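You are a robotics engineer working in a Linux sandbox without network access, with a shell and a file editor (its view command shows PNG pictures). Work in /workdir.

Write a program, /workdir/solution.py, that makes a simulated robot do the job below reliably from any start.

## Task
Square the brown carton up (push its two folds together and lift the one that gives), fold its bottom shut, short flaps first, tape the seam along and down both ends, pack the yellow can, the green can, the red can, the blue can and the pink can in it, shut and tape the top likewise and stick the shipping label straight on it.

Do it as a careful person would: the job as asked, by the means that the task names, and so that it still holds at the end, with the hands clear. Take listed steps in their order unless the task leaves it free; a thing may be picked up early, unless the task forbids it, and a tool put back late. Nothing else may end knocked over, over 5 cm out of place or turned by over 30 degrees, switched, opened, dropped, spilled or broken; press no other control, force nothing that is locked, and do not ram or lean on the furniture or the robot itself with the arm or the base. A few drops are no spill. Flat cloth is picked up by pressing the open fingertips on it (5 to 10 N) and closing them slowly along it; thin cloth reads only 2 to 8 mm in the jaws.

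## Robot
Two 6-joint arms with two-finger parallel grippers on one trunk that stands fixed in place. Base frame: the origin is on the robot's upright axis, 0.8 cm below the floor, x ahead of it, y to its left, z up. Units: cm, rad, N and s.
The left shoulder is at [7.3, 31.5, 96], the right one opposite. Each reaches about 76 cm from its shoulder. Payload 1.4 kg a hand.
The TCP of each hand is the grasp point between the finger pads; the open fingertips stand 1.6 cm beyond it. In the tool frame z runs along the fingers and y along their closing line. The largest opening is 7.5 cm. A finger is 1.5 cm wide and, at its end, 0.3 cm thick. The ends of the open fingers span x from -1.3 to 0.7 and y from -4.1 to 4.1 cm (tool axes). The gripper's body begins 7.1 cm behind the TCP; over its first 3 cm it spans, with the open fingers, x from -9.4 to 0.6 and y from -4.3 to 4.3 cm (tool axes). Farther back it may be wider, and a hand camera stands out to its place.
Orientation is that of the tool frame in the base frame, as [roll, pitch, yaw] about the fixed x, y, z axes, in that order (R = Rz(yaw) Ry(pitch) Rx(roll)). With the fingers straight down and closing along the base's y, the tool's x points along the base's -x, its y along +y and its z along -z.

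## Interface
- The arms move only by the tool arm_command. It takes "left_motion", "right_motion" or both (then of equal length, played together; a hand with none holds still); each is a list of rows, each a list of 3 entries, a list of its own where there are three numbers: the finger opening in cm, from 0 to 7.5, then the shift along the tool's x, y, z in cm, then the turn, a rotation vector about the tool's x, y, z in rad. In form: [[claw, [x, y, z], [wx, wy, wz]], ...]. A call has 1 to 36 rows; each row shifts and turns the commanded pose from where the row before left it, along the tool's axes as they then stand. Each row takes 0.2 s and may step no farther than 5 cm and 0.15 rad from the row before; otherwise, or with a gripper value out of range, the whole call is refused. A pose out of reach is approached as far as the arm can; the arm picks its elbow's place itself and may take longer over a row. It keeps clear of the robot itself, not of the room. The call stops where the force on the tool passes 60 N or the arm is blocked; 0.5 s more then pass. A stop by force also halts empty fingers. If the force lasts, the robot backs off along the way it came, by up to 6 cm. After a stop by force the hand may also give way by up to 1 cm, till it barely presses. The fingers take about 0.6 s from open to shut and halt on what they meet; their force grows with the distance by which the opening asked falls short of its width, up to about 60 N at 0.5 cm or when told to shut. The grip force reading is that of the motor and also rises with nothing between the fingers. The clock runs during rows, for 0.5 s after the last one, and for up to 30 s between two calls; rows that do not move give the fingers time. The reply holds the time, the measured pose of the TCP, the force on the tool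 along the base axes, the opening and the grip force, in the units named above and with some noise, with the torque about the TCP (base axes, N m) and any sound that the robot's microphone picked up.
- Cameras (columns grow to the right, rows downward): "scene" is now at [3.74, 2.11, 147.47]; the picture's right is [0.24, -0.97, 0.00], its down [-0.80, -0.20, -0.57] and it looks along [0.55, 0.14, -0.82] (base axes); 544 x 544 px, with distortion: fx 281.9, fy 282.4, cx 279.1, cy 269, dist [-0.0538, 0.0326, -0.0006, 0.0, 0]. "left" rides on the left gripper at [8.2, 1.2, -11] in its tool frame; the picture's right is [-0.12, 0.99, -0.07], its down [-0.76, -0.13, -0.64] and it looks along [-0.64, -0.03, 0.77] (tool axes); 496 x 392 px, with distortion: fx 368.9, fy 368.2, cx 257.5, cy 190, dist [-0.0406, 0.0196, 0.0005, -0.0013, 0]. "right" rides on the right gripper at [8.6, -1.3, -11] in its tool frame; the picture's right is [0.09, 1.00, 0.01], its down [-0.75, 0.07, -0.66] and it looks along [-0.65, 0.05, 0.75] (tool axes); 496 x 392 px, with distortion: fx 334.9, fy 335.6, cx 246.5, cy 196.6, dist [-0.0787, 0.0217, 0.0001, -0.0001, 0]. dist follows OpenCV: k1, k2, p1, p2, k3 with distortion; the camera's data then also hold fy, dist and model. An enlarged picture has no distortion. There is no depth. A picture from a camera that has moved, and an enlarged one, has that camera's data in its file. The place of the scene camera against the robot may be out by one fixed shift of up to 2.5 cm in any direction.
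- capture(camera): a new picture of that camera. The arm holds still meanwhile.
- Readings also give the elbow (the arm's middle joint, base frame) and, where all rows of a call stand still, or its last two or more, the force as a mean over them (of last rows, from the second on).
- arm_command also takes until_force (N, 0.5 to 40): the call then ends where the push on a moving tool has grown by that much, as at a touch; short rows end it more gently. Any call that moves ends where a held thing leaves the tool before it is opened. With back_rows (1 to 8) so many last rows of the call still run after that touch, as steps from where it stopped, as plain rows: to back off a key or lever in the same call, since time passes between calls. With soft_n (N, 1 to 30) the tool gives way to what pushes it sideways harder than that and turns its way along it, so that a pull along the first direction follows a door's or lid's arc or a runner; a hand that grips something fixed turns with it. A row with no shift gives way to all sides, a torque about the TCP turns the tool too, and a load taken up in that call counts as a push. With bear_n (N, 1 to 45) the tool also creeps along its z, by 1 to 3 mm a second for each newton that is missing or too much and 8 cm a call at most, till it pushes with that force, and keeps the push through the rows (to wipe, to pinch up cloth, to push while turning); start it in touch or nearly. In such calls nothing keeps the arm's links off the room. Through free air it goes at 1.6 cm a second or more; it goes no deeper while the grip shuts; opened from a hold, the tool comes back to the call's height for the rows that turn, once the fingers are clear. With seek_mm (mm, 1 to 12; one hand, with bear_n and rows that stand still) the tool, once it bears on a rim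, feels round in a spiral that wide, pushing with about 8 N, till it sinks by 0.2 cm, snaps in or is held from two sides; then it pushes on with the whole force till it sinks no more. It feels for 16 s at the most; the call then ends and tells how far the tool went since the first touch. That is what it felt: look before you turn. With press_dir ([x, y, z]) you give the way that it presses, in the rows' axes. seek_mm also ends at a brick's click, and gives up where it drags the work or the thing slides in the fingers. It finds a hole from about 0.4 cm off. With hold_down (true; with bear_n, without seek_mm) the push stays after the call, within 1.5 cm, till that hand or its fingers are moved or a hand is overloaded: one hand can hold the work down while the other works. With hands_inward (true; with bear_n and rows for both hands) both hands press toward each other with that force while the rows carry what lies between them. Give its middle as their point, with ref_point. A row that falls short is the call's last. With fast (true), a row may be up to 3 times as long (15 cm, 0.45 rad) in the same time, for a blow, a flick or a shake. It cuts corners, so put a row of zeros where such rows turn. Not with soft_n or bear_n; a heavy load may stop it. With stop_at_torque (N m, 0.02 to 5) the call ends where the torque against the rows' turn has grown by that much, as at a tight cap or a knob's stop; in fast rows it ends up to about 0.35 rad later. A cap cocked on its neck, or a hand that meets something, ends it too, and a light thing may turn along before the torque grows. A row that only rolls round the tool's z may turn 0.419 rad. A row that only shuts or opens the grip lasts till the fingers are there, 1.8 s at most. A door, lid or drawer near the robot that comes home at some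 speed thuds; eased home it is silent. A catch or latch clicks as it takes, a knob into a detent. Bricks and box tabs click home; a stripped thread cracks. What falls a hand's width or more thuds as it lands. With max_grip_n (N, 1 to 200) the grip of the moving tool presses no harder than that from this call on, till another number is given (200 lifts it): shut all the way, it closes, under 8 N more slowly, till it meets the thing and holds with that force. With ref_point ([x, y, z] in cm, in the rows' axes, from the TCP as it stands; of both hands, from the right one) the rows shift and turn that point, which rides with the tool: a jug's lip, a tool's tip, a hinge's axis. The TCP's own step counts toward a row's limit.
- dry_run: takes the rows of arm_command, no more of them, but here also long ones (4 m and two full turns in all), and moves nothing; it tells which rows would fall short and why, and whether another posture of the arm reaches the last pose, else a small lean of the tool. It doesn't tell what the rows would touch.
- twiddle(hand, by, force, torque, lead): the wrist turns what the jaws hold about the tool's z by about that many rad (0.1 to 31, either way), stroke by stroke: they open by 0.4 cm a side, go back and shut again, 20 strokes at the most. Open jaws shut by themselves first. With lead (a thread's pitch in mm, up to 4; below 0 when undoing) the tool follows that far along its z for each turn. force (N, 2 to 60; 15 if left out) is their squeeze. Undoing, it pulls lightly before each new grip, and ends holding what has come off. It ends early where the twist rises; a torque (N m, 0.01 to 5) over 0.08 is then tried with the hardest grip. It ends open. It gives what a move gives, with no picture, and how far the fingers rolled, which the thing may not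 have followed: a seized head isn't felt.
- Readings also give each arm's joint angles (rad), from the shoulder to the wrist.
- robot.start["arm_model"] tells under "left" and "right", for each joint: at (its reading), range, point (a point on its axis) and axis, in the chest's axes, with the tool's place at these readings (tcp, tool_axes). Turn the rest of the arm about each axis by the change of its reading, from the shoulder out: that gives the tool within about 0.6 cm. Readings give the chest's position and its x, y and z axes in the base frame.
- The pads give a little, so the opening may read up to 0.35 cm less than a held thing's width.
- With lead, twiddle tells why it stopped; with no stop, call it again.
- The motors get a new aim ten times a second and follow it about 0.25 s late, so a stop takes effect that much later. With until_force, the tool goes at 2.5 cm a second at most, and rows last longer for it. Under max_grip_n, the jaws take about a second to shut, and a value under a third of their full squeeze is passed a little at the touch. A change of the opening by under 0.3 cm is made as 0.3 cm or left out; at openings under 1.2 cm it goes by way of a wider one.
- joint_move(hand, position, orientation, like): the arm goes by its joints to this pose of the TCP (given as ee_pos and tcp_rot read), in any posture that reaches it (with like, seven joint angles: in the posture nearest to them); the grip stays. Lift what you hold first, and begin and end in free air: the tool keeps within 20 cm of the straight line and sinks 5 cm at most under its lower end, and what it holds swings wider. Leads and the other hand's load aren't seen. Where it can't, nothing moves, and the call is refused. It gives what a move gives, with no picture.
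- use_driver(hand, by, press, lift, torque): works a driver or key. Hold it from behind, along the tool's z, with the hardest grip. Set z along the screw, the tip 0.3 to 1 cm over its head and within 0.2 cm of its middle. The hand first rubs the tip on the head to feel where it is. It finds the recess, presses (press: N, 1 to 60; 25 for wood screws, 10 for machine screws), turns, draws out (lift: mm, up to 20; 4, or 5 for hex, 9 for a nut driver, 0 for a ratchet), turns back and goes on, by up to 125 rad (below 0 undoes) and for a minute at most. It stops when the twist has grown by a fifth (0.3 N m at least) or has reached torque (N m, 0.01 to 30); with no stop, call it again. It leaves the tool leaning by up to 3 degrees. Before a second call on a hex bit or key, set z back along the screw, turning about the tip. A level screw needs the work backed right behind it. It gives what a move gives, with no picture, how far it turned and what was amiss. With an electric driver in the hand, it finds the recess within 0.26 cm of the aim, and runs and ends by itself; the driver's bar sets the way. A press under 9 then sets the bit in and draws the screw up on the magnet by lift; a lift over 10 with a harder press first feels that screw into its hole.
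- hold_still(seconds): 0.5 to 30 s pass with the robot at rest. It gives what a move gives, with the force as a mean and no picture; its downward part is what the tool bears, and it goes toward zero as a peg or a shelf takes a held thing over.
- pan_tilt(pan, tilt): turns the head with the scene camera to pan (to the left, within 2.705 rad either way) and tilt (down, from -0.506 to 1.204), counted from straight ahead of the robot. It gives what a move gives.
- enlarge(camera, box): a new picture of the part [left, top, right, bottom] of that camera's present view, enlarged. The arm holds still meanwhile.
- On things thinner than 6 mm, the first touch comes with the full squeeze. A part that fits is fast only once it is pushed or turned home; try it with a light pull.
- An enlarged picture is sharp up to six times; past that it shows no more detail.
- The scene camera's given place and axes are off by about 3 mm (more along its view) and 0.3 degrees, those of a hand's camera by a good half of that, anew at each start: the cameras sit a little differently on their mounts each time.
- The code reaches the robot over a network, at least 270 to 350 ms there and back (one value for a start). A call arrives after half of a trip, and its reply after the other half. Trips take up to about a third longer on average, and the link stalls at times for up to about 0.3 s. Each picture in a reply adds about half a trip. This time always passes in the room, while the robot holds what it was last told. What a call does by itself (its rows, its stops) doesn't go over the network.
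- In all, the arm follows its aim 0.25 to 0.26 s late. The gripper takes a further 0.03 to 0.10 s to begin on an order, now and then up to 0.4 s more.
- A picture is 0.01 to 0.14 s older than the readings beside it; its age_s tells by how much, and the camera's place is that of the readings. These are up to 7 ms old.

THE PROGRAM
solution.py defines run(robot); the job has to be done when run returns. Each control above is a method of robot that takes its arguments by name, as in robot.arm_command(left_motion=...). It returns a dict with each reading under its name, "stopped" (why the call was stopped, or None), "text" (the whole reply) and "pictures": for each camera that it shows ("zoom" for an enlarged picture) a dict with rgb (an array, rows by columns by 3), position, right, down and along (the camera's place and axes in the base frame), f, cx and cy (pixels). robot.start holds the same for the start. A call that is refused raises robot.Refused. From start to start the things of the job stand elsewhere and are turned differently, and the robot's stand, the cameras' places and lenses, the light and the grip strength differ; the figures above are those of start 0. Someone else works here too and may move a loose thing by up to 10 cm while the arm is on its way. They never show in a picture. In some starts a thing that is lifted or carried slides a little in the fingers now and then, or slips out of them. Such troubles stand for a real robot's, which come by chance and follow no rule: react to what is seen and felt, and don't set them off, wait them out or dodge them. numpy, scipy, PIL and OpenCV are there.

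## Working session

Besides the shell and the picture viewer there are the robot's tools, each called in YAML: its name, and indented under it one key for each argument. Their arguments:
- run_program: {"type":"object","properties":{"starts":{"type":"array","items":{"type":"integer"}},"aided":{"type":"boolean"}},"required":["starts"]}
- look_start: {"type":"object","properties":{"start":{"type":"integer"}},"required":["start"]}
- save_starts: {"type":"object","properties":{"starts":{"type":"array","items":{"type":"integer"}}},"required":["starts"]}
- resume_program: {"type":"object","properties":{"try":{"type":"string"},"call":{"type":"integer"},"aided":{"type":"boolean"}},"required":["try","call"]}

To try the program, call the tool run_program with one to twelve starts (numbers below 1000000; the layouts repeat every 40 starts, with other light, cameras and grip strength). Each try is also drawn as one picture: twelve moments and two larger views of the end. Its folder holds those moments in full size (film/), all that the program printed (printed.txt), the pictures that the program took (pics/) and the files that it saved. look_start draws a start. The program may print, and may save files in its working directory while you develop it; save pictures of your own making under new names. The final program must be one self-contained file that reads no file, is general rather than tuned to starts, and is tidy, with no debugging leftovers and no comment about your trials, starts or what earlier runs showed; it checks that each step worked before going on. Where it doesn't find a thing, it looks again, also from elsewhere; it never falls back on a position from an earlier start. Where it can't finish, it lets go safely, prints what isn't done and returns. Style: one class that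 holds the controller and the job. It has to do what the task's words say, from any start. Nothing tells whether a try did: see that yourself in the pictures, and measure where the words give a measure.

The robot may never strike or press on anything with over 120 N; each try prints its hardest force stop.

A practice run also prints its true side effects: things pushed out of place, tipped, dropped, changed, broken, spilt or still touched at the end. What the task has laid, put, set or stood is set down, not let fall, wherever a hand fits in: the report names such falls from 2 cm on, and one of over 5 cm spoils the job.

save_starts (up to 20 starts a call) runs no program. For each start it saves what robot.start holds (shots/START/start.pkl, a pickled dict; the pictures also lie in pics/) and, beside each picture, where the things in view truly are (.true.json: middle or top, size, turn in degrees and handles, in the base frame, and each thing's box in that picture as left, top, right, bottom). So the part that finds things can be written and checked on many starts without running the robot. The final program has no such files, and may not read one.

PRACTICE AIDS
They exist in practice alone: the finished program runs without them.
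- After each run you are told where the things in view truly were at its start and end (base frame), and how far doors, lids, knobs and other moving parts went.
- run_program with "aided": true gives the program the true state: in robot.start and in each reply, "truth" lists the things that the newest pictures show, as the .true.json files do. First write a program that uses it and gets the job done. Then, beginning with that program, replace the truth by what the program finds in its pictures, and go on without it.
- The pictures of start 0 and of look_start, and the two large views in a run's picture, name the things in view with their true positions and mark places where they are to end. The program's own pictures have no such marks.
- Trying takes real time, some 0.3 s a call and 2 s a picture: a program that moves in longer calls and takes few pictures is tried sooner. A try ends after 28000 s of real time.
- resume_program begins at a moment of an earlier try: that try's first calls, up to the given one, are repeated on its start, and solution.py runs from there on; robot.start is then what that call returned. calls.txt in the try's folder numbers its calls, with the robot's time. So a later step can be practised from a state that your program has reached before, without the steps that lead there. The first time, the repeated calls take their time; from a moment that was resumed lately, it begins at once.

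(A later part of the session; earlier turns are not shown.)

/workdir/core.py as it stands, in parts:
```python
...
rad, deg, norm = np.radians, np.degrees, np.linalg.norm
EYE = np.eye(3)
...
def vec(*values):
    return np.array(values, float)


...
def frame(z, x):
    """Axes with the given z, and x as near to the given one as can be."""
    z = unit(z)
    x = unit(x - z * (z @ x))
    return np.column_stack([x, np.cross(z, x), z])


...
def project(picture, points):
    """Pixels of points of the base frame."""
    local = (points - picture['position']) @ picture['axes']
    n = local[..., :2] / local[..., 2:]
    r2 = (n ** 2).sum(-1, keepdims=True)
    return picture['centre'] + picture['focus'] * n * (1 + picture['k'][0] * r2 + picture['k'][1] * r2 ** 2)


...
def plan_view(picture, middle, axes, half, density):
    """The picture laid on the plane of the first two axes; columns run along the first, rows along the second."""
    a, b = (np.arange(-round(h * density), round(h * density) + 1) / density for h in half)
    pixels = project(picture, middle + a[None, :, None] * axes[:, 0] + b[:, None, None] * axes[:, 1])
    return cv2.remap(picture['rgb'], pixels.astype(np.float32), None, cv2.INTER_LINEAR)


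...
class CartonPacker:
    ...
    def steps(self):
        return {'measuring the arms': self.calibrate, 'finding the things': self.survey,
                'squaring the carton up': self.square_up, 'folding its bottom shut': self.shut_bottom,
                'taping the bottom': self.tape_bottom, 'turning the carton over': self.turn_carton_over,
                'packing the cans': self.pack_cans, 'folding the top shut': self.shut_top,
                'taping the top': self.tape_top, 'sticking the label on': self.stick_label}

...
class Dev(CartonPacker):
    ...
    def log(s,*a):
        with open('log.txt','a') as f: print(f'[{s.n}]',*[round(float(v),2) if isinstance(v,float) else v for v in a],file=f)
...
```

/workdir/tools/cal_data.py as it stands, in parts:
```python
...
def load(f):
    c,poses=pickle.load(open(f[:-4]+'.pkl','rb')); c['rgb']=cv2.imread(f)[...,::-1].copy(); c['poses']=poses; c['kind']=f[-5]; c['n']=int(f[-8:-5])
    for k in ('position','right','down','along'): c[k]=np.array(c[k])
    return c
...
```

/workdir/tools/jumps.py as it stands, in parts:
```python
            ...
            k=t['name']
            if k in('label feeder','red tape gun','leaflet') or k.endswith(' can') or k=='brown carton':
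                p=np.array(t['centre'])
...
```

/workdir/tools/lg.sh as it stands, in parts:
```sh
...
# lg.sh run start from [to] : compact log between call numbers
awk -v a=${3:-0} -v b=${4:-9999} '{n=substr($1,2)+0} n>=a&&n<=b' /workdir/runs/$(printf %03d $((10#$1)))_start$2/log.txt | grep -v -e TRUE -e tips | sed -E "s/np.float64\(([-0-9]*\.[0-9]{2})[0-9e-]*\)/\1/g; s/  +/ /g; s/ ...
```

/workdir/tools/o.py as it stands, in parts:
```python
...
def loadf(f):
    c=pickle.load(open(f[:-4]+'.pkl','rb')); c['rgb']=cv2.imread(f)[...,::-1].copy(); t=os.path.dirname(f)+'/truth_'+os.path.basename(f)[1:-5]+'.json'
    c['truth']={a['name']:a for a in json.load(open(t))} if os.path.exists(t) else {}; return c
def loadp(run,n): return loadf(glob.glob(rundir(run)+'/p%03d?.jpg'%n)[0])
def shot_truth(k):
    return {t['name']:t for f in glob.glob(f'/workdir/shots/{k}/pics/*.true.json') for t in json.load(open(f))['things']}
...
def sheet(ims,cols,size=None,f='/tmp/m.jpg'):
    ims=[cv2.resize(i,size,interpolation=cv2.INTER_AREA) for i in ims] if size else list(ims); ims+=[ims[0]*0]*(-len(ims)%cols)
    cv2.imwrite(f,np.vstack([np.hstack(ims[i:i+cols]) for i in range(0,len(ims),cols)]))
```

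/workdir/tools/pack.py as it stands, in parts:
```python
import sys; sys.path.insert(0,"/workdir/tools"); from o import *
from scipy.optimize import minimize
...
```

View /workdir/runs/085_start55/film.png

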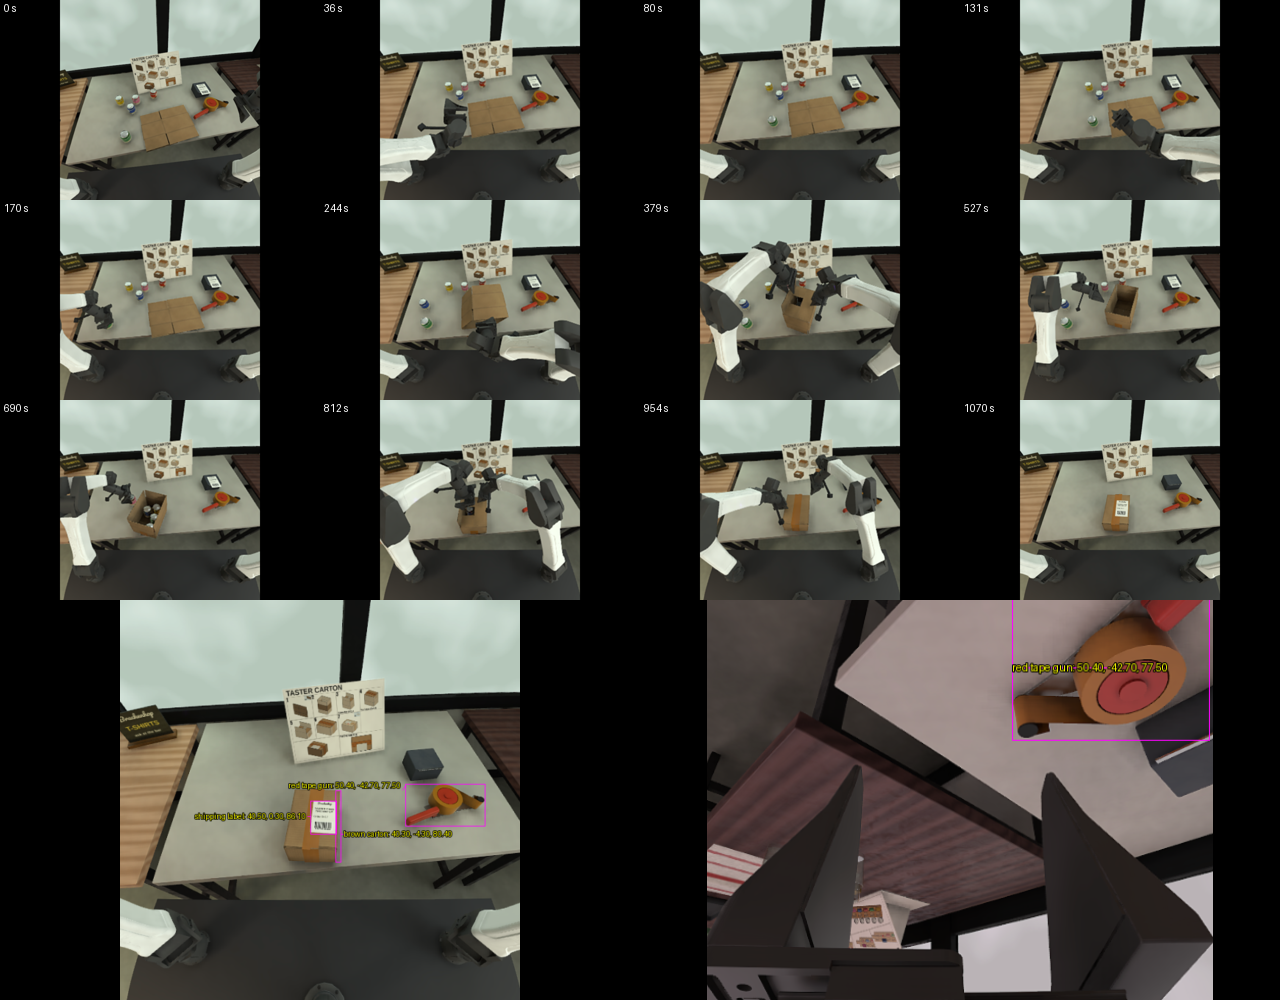

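```bash
cd /workdir && ls runs/085_start55/p*z.jpg | tail -3; rm -f /tmp/m.jpg; python3 - <<'E'
import cv2,glob,numpy as np
a=cv2.imread('runs/085_start55/p005z.jpg'); b=cv2.imread(sorted(glob.glob('runs/085_start55/p*z.jpg'))[-1]); print(a.shape,b.shape)
cv2.imwrite('/tmp/m.jpg',np.hstack([a,b]))
E
```

```text
runs/085_start55/p464z.jpg
runs/085_start55/p466z.jpg
runs/085_start55/p492z.jpg
(544, 544, 3) (544, 544, 3)
```

View /tmp/m.jpg

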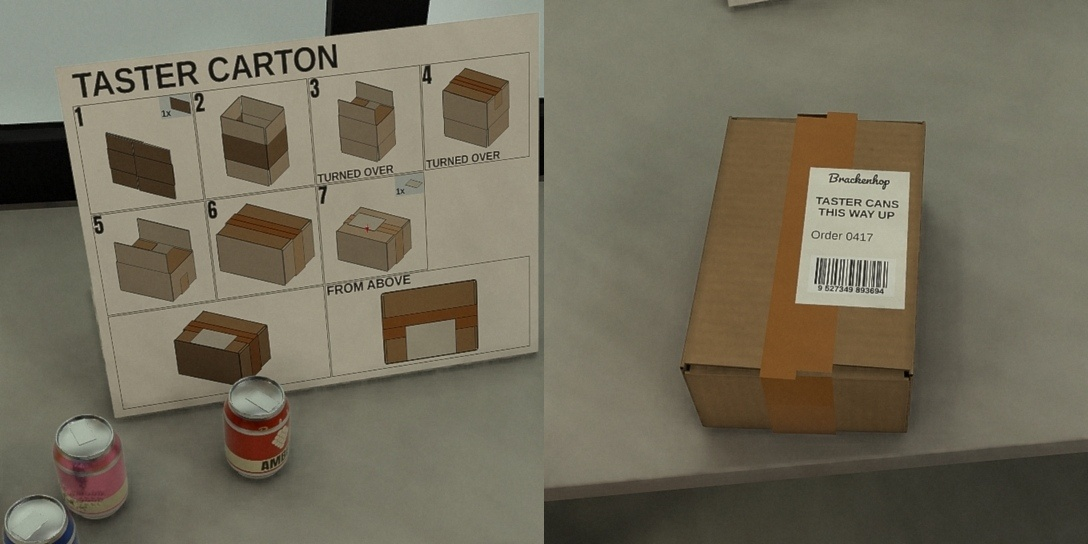

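```bash
cd /workdir && rm -f /tmp/m.jpg; python3 - <<'E'
import sys; sys.path.insert(0,"/workdir/tools"); from o import *
d='runs/085_start55'
ns=[int(l[1:l.index(']')]) for l in open(d+'/log.txt') if '   carton' in l]
ims=[]
for n in ns:
    f=f'{d}/p{n:03d}z.jpg'
    if os.path.exists(f):
        im=cv2.imread(f); cv2.putText(im,str(n),(5,45),0,1.6,(0,255,255),3); ims.append(im)
print(len(ims)); sheet(ims,8,(236,236))
E
```

```text
50
```

View /tmp/m.jpg

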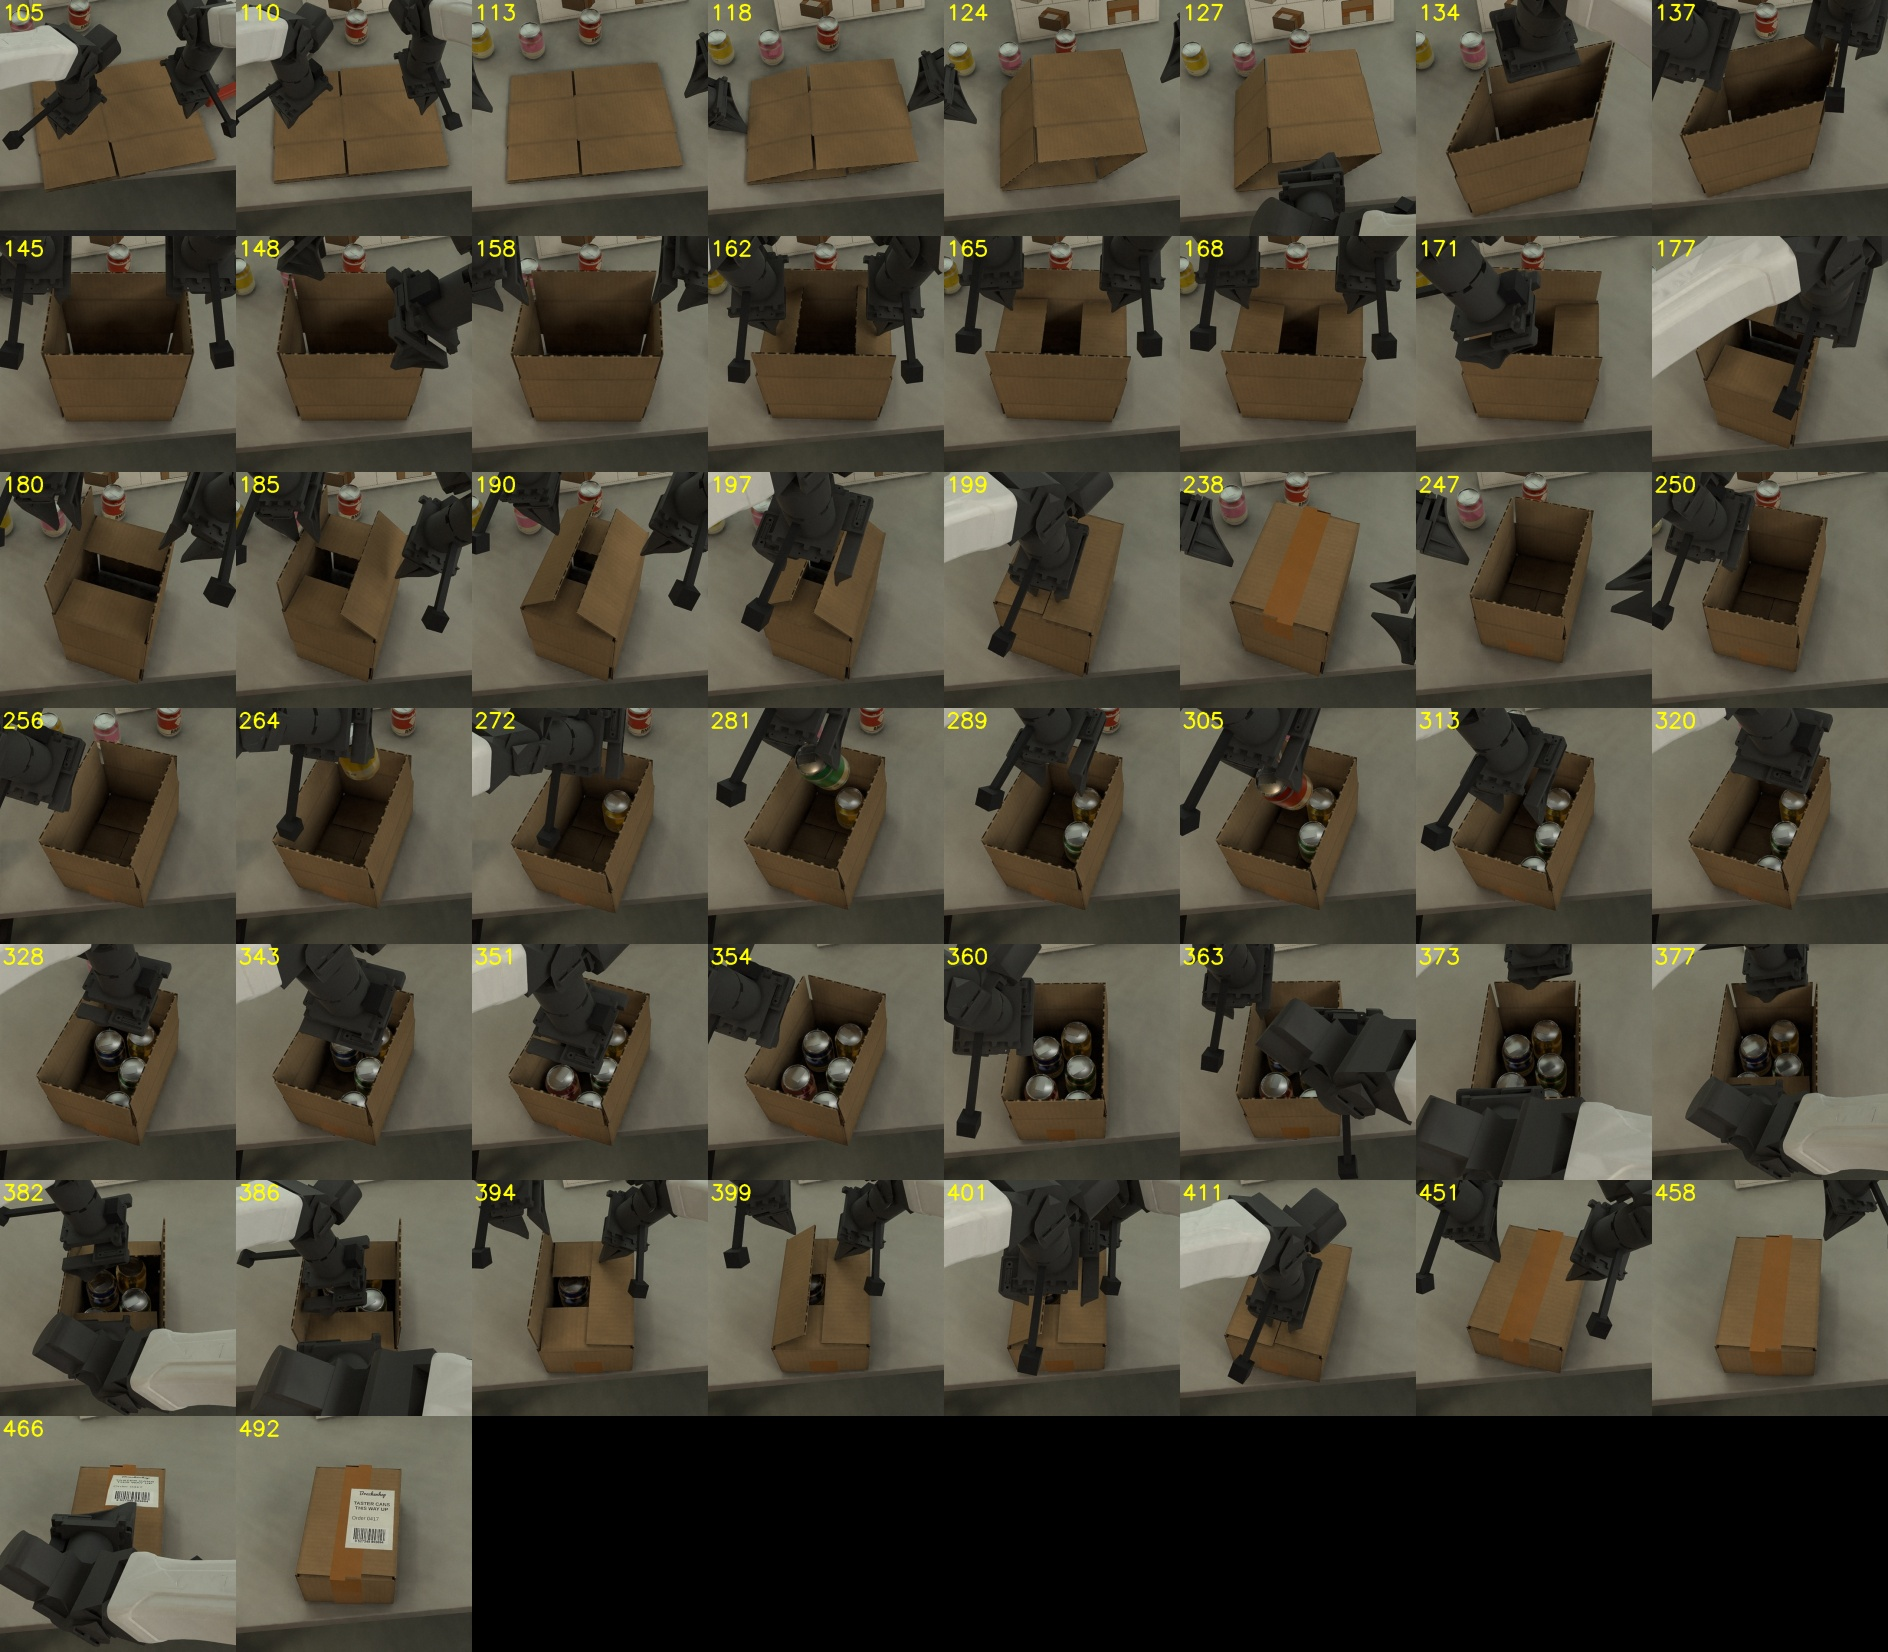

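```bash
cd /workdir && rm -f /tmp/m.jpg; python3 - <<'E'
import sys; sys.path.insert(0,"/workdir/tools"); from o import *
ims=[]
for d in sorted(glob.glob('runs/085_*'))[:8]:
    n=[int(l[1:l.index(']')]) for l in open(d+'/log.txt') if 'finding the things' in l][0]
    for k in range(n-6,n+1): ims.append(cv2.imread(f'{d}/p{k:03d}z.jpg'))
    f=[f for f in sorted(glob.glob(d+'/p*l.jpg')) if int(os.path.basename(f)[1:4])>n]
    ims.append(cv2.imread(f[0]) if f else ims[-1]*0)
sheet(ims,8,(220,220))
E
```

```text
(no output)
```

View /tmp/m.jpg

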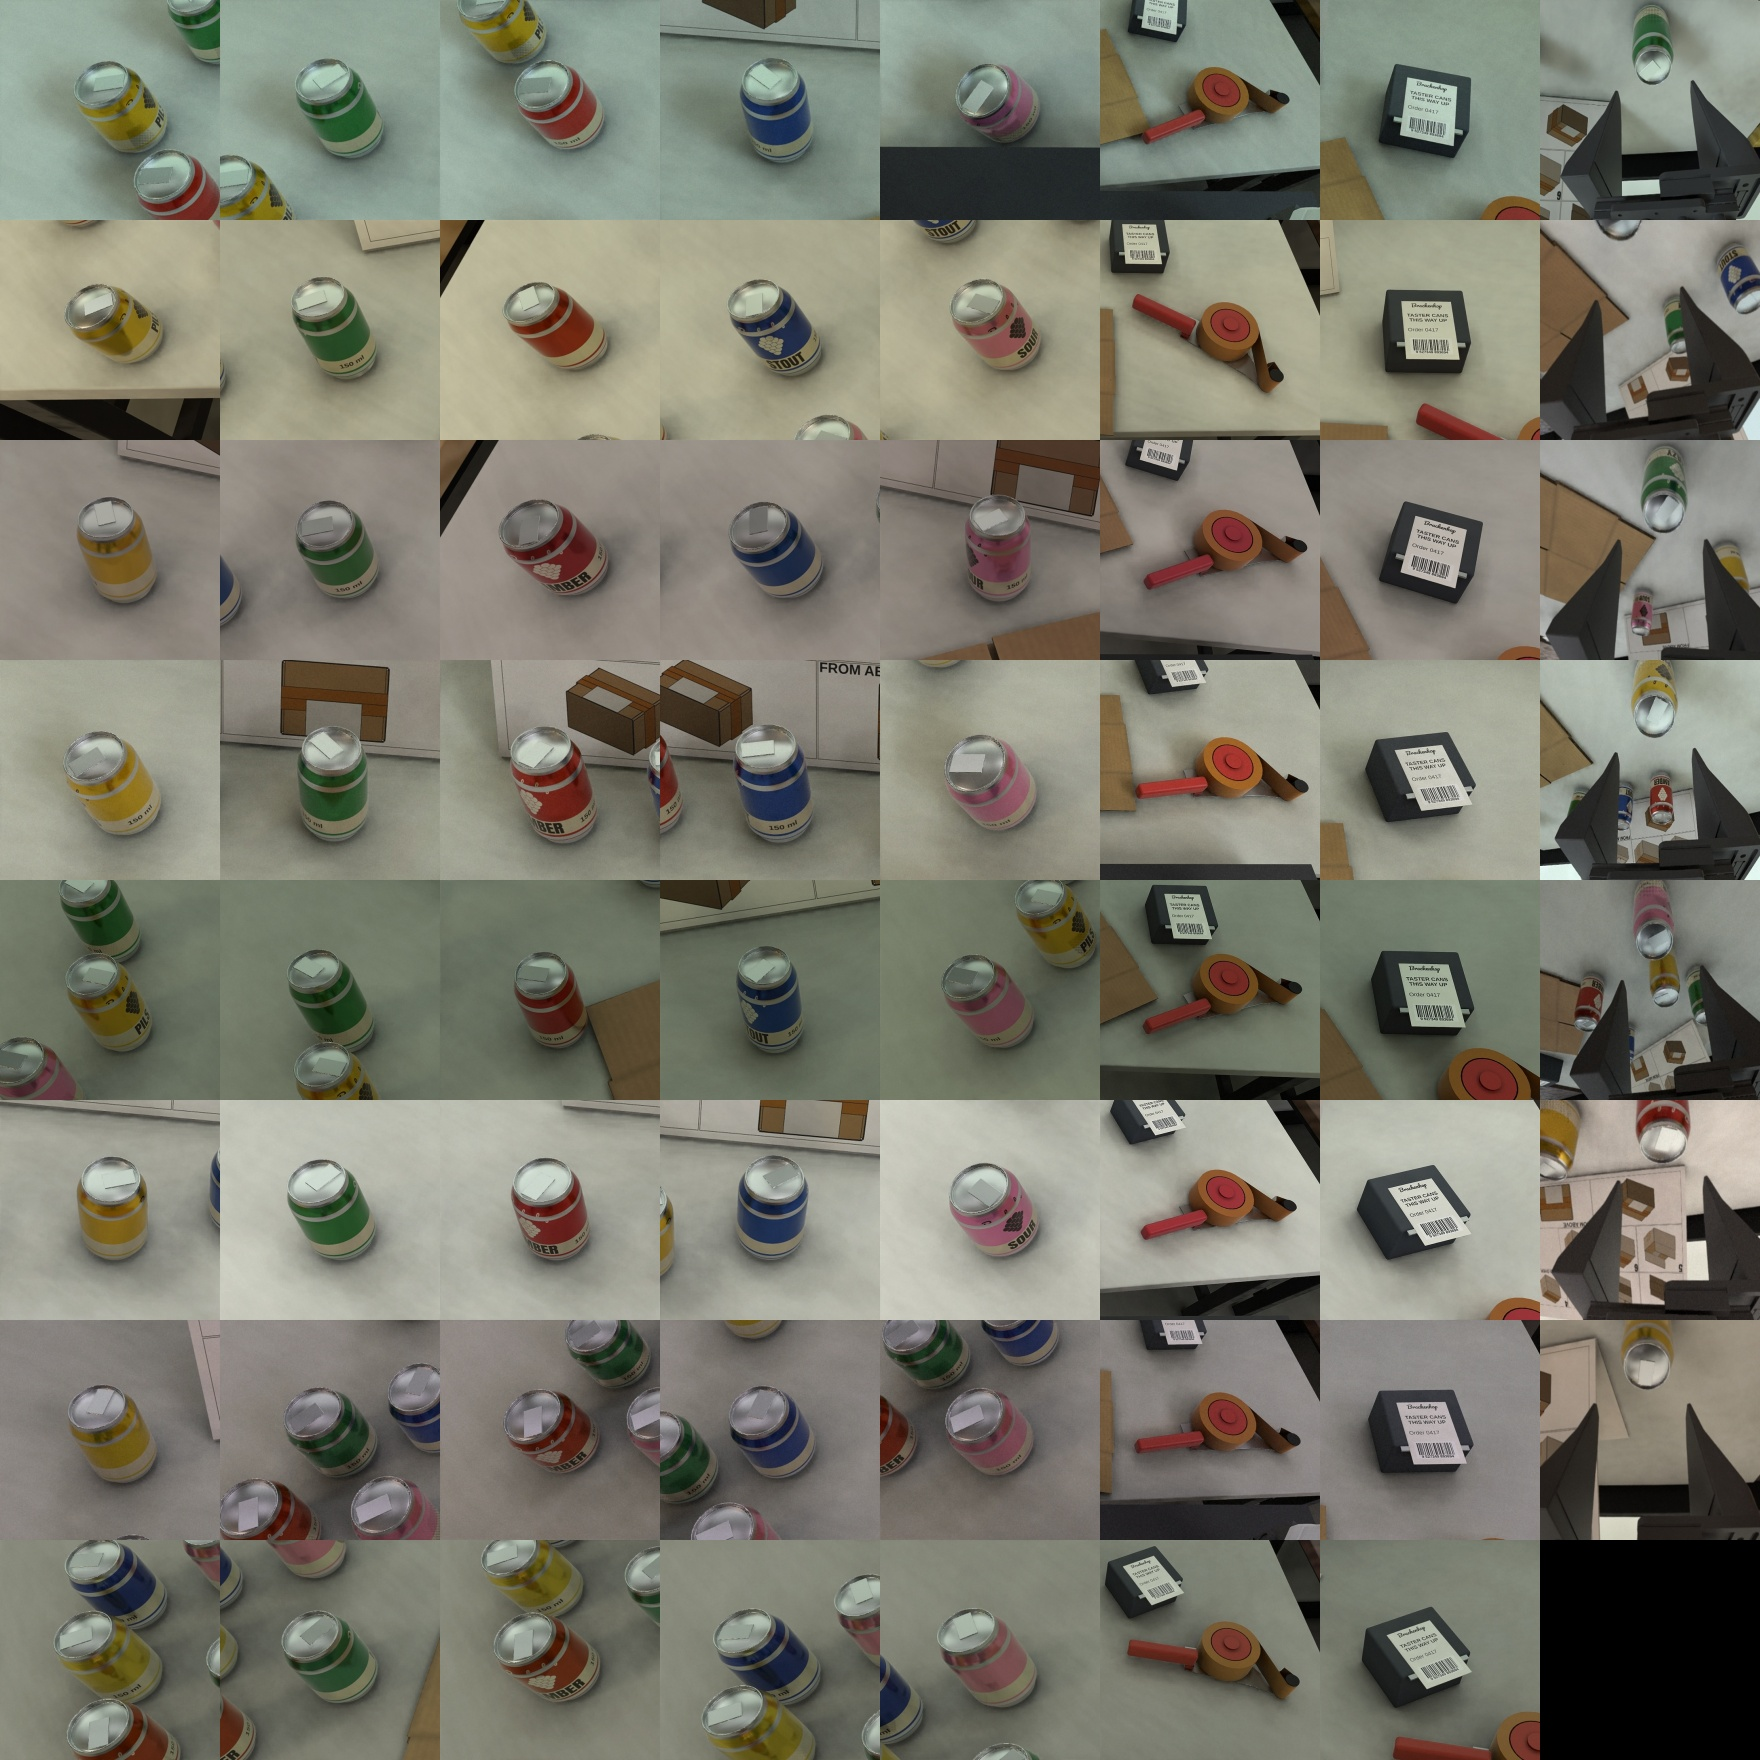

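```bash
cd /workdir && rm -f /tmp/m.jpg; cat > /tmp/st.py <<'E'
import sys; sys.path.insert(0,"/workdir/tools"); from o import *
import collections
S=collections.defaultdict(list)
def hsv(rgb,white): return cv2.cvtColor((rgb/white).astype(np.float32).reshape(-1,1,3),cv2.COLOR_RGB2HSV).reshape(-1,3)
for k in range(40):
    st=pickle.load(open(f'shots/{k}/start.pkl','rb')); raw=st['pictures']['scene']
    c={'rgb':np.asarray(raw['rgb']),'position':vec(*raw['position']),'axes':frame(vec(*raw['along']),vec(*raw['right'])),'focus':vec(raw['f'],raw['fy']),'centre':vec(raw['cx'],raw['cy']),'k':raw['dist']}
    white=np.median(plan_view(c,vec(50,0,74),EYE,(20,55),1).reshape(-1,3),axis=0)
    T={t['name']:t for t in json.load(open(f'shots/{k}/pics/000_scene.true.json'))['things']}
    for n,t in T.items():
        b=[v for kk,v in t.items() if 'box' in kk]
        if not b or not (n.endswith(' can') or n=='brown carton'): continue
        l,u,r,d=map(int,b[0]); w,h=r-l,d-u
        px=c['rgb'][u+h//4:d-h//4,l+w//4:r-w//4].reshape(-1,3)
        if len(px)<20: continue
        H=hsv(px,white); ch=H[:,1]*H[:,2]; m=ch>=np.percentile(ch,60)
        S[n].append(hsv(np.median(px[m],0),white)[0])
for n,v in S.items():
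    v=np.array(v); v=v[v[:,1]>0.15]; v[:,0]=(v[:,0]+90)%360-90
    print(n,len(v),'hue',np.percentile(v[:,0],[0,5,25,50,75,95,100]).round(),'sat',np.percentile(v[:,1],[0,5,50,95,100]),'val',np.percentile(v[:,2],[0,5,50,95,100]))
E
python3 /tmp/st.py
python3 - <<'E'
import sys; sys.path.insert(0,"/workdir/tools"); from o import *
for k in range(0,40,4):
    T=shot_truth(k); t=T.get('red can') or T['blue can']; print(t['size'], round(t['size'][2]/t['size'][0],3),end=' | ')
print()
# exposure constancy: table colour at fixed points in hand pictures
d='runs/085_start55'
for f in sorted(glob.glob(d+'/p*l.jpg')):
    c=loadf(f); P=np.array([(x,y,c['state']['table'] or 74) for x in range(30,66,2) for y in range(-10,50,2)],float)
    z=(P-c['position'])@c['axes'][:,2]; P=P[z>0.6*norm(P-c['position'],axis=1)]; u=project(c,P).astype(int); u=u[(u>=0).all(1)&(u<(496,200)).all(1)]
    if len(u)>10: print(f[-9:-4],np.median(c['rgb'][u[:,1],u[:,0]],0),round(c['rgb'].mean()),end=' | ')
E
```

```text
yellow can 40 hue [41. 43. 46. 48. 51. 56. 62.] sat [0.33 0.46 0.67 0.75 0.8 ] val [0.64 0.73 0.92 1.06 1.22]
green can 39 hue [116. 118. 124. 131. 137. 219. 222.] sat [0.15 0.18 0.41 0.51 0.51] val [0.47 0.5  0.62 1.6  1.87]
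red can 39 hue [ -3.  -1.   5.   8.  12.  16. 219.] sat [0.2  0.4  0.65 0.79 0.81] val [0.61 0.64 0.72 0.83 1.9 ]
blue can 40 hue [219. 219. 221. 224. 226. 227. 229.] sat [0.2  0.33 0.58 0.67 0.68] val [0.39 0.56 0.68 0.82 0.94]
pink can 37 hue [-44. -36. -30. -23. -18.  34. 221.] sat [0.2  0.24 0.33 0.39 0.41] val [0.75 0.84 0.96 1.18 1.65]
[5.7, 5.7, 8.3] 1.456 | [5.4, 5.4, 8.5] 1.574 | [5.5, 5.5, 8.8] 1.6 | [5.5, 5.5, 8.2] 1.491 | [5.7, 5.7, 8.5] 1.491 | [5.4, 5.4, 8.3] 1.537 | [5.0, 5.0, 8.9] 1.78 | [5.0, 5.0, 9.0] 1.8 | [5.4, 5.4, 9.2] 1.704 | [5.6, 5.6, 8.2] 1.464 | 
p007l [158. 156. 153.] 135 | p009l [154.  149.5 146. ] 138 | p011l [159.  157.5 154. ] 139 | p013l [162.  161.  157.5] 148 | p015l [157. 155. 153.] 142 | p017l [132.  125.5 117. ] 127 | p019l [146. 143. 137.] 144 | p088l [151.  147.  143.5] 105 | p096l [168. 163. 163.] 131 | p274l [155.5 150.5 146. ] 113 | p276l [155.5 150.  146. ] 114 | p282l [77. 66. 44.] 91 | p300l [154. 147. 142.] 124 | p306l [90. 64. 46.] 94 | p315l [162. 159. 156.] 126 | p321l [85.  72.5 64. ] 85 | p338l [162.  153.  148.5] 115 | p344l [102.   78.5  64. ] 81 | p384l [121.  97.  69.] 96 | 
```

```bash
cd /workdir && rm -f /tmp/m.jpg; python3 - <<'E'
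import sys; sys.path.insert(0,"/workdir/tools"); from o import *
ims=[]
def grid(im,half,den):
    for k in range(-20,21):
        for ax in (0,1):
            if abs(k)<=half[ax]:
                u=int((k+half[ax])*den); col=(0,255,255) if k%5==0 else (160,160,160)
                if k%5==0: cv2.line(im,(u,0) if ax==0 else (0,u),(u,9999) if ax==0 else (9999,u),col,1)
    for a in range(-half[0],half[0]+1):
        for b in range(-half[1],half[1]+1): cv2.circle(im,(int((a+half[0])*den),int((b+half[1])*den)),1,(255,255,0),-1)
    return im
for r in ('085_start46','085_start51'):
    d='runs/'+r
    n=[int(l[1:l.index(']')]) for l in open(d+'/log.txt') if 'finding the things' in l][0]
    c=loadp(r,n-1); p,A=c['state']['gun']
    ims.append(grid(plan_view(c,p+2.3*Z,A@np.diag([1,-1,-1]),(17,9),26)[...,::-1].copy(),(17,9),26))
    f=[f for f in sorted(glob.glob(d+'/p*r.jpg')) if int(os.path.basename(f)[1:4])>n]
    if f:
        c=loadf(f[0]); ims.append(grid(plan_view(c,p+2.3*Z,A@np.diag([1,-1,-1]),(17,9),26)[...,::-1].copy(),(17,9),26)); 
        ims.append(cv2.resize(np.hstack([cv2.imread(g) for g in f[:2]]),ims[0].shape[1::-1]))
print(loadp('085_start51',n-1)['truth']['red tape gun'])
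sheet(ims,2)
E
```

```text
{'name': 'red tape gun', 'centre': [39.1, -42.7, 75.9], 'size': [30.7, 12.5, 5.8], 'yaw': -75.0, 'tilt': 0, 'foot_top_z': [73.0, 78.8], 'handles': [[35.0, -34.2, 75.9]]}
```

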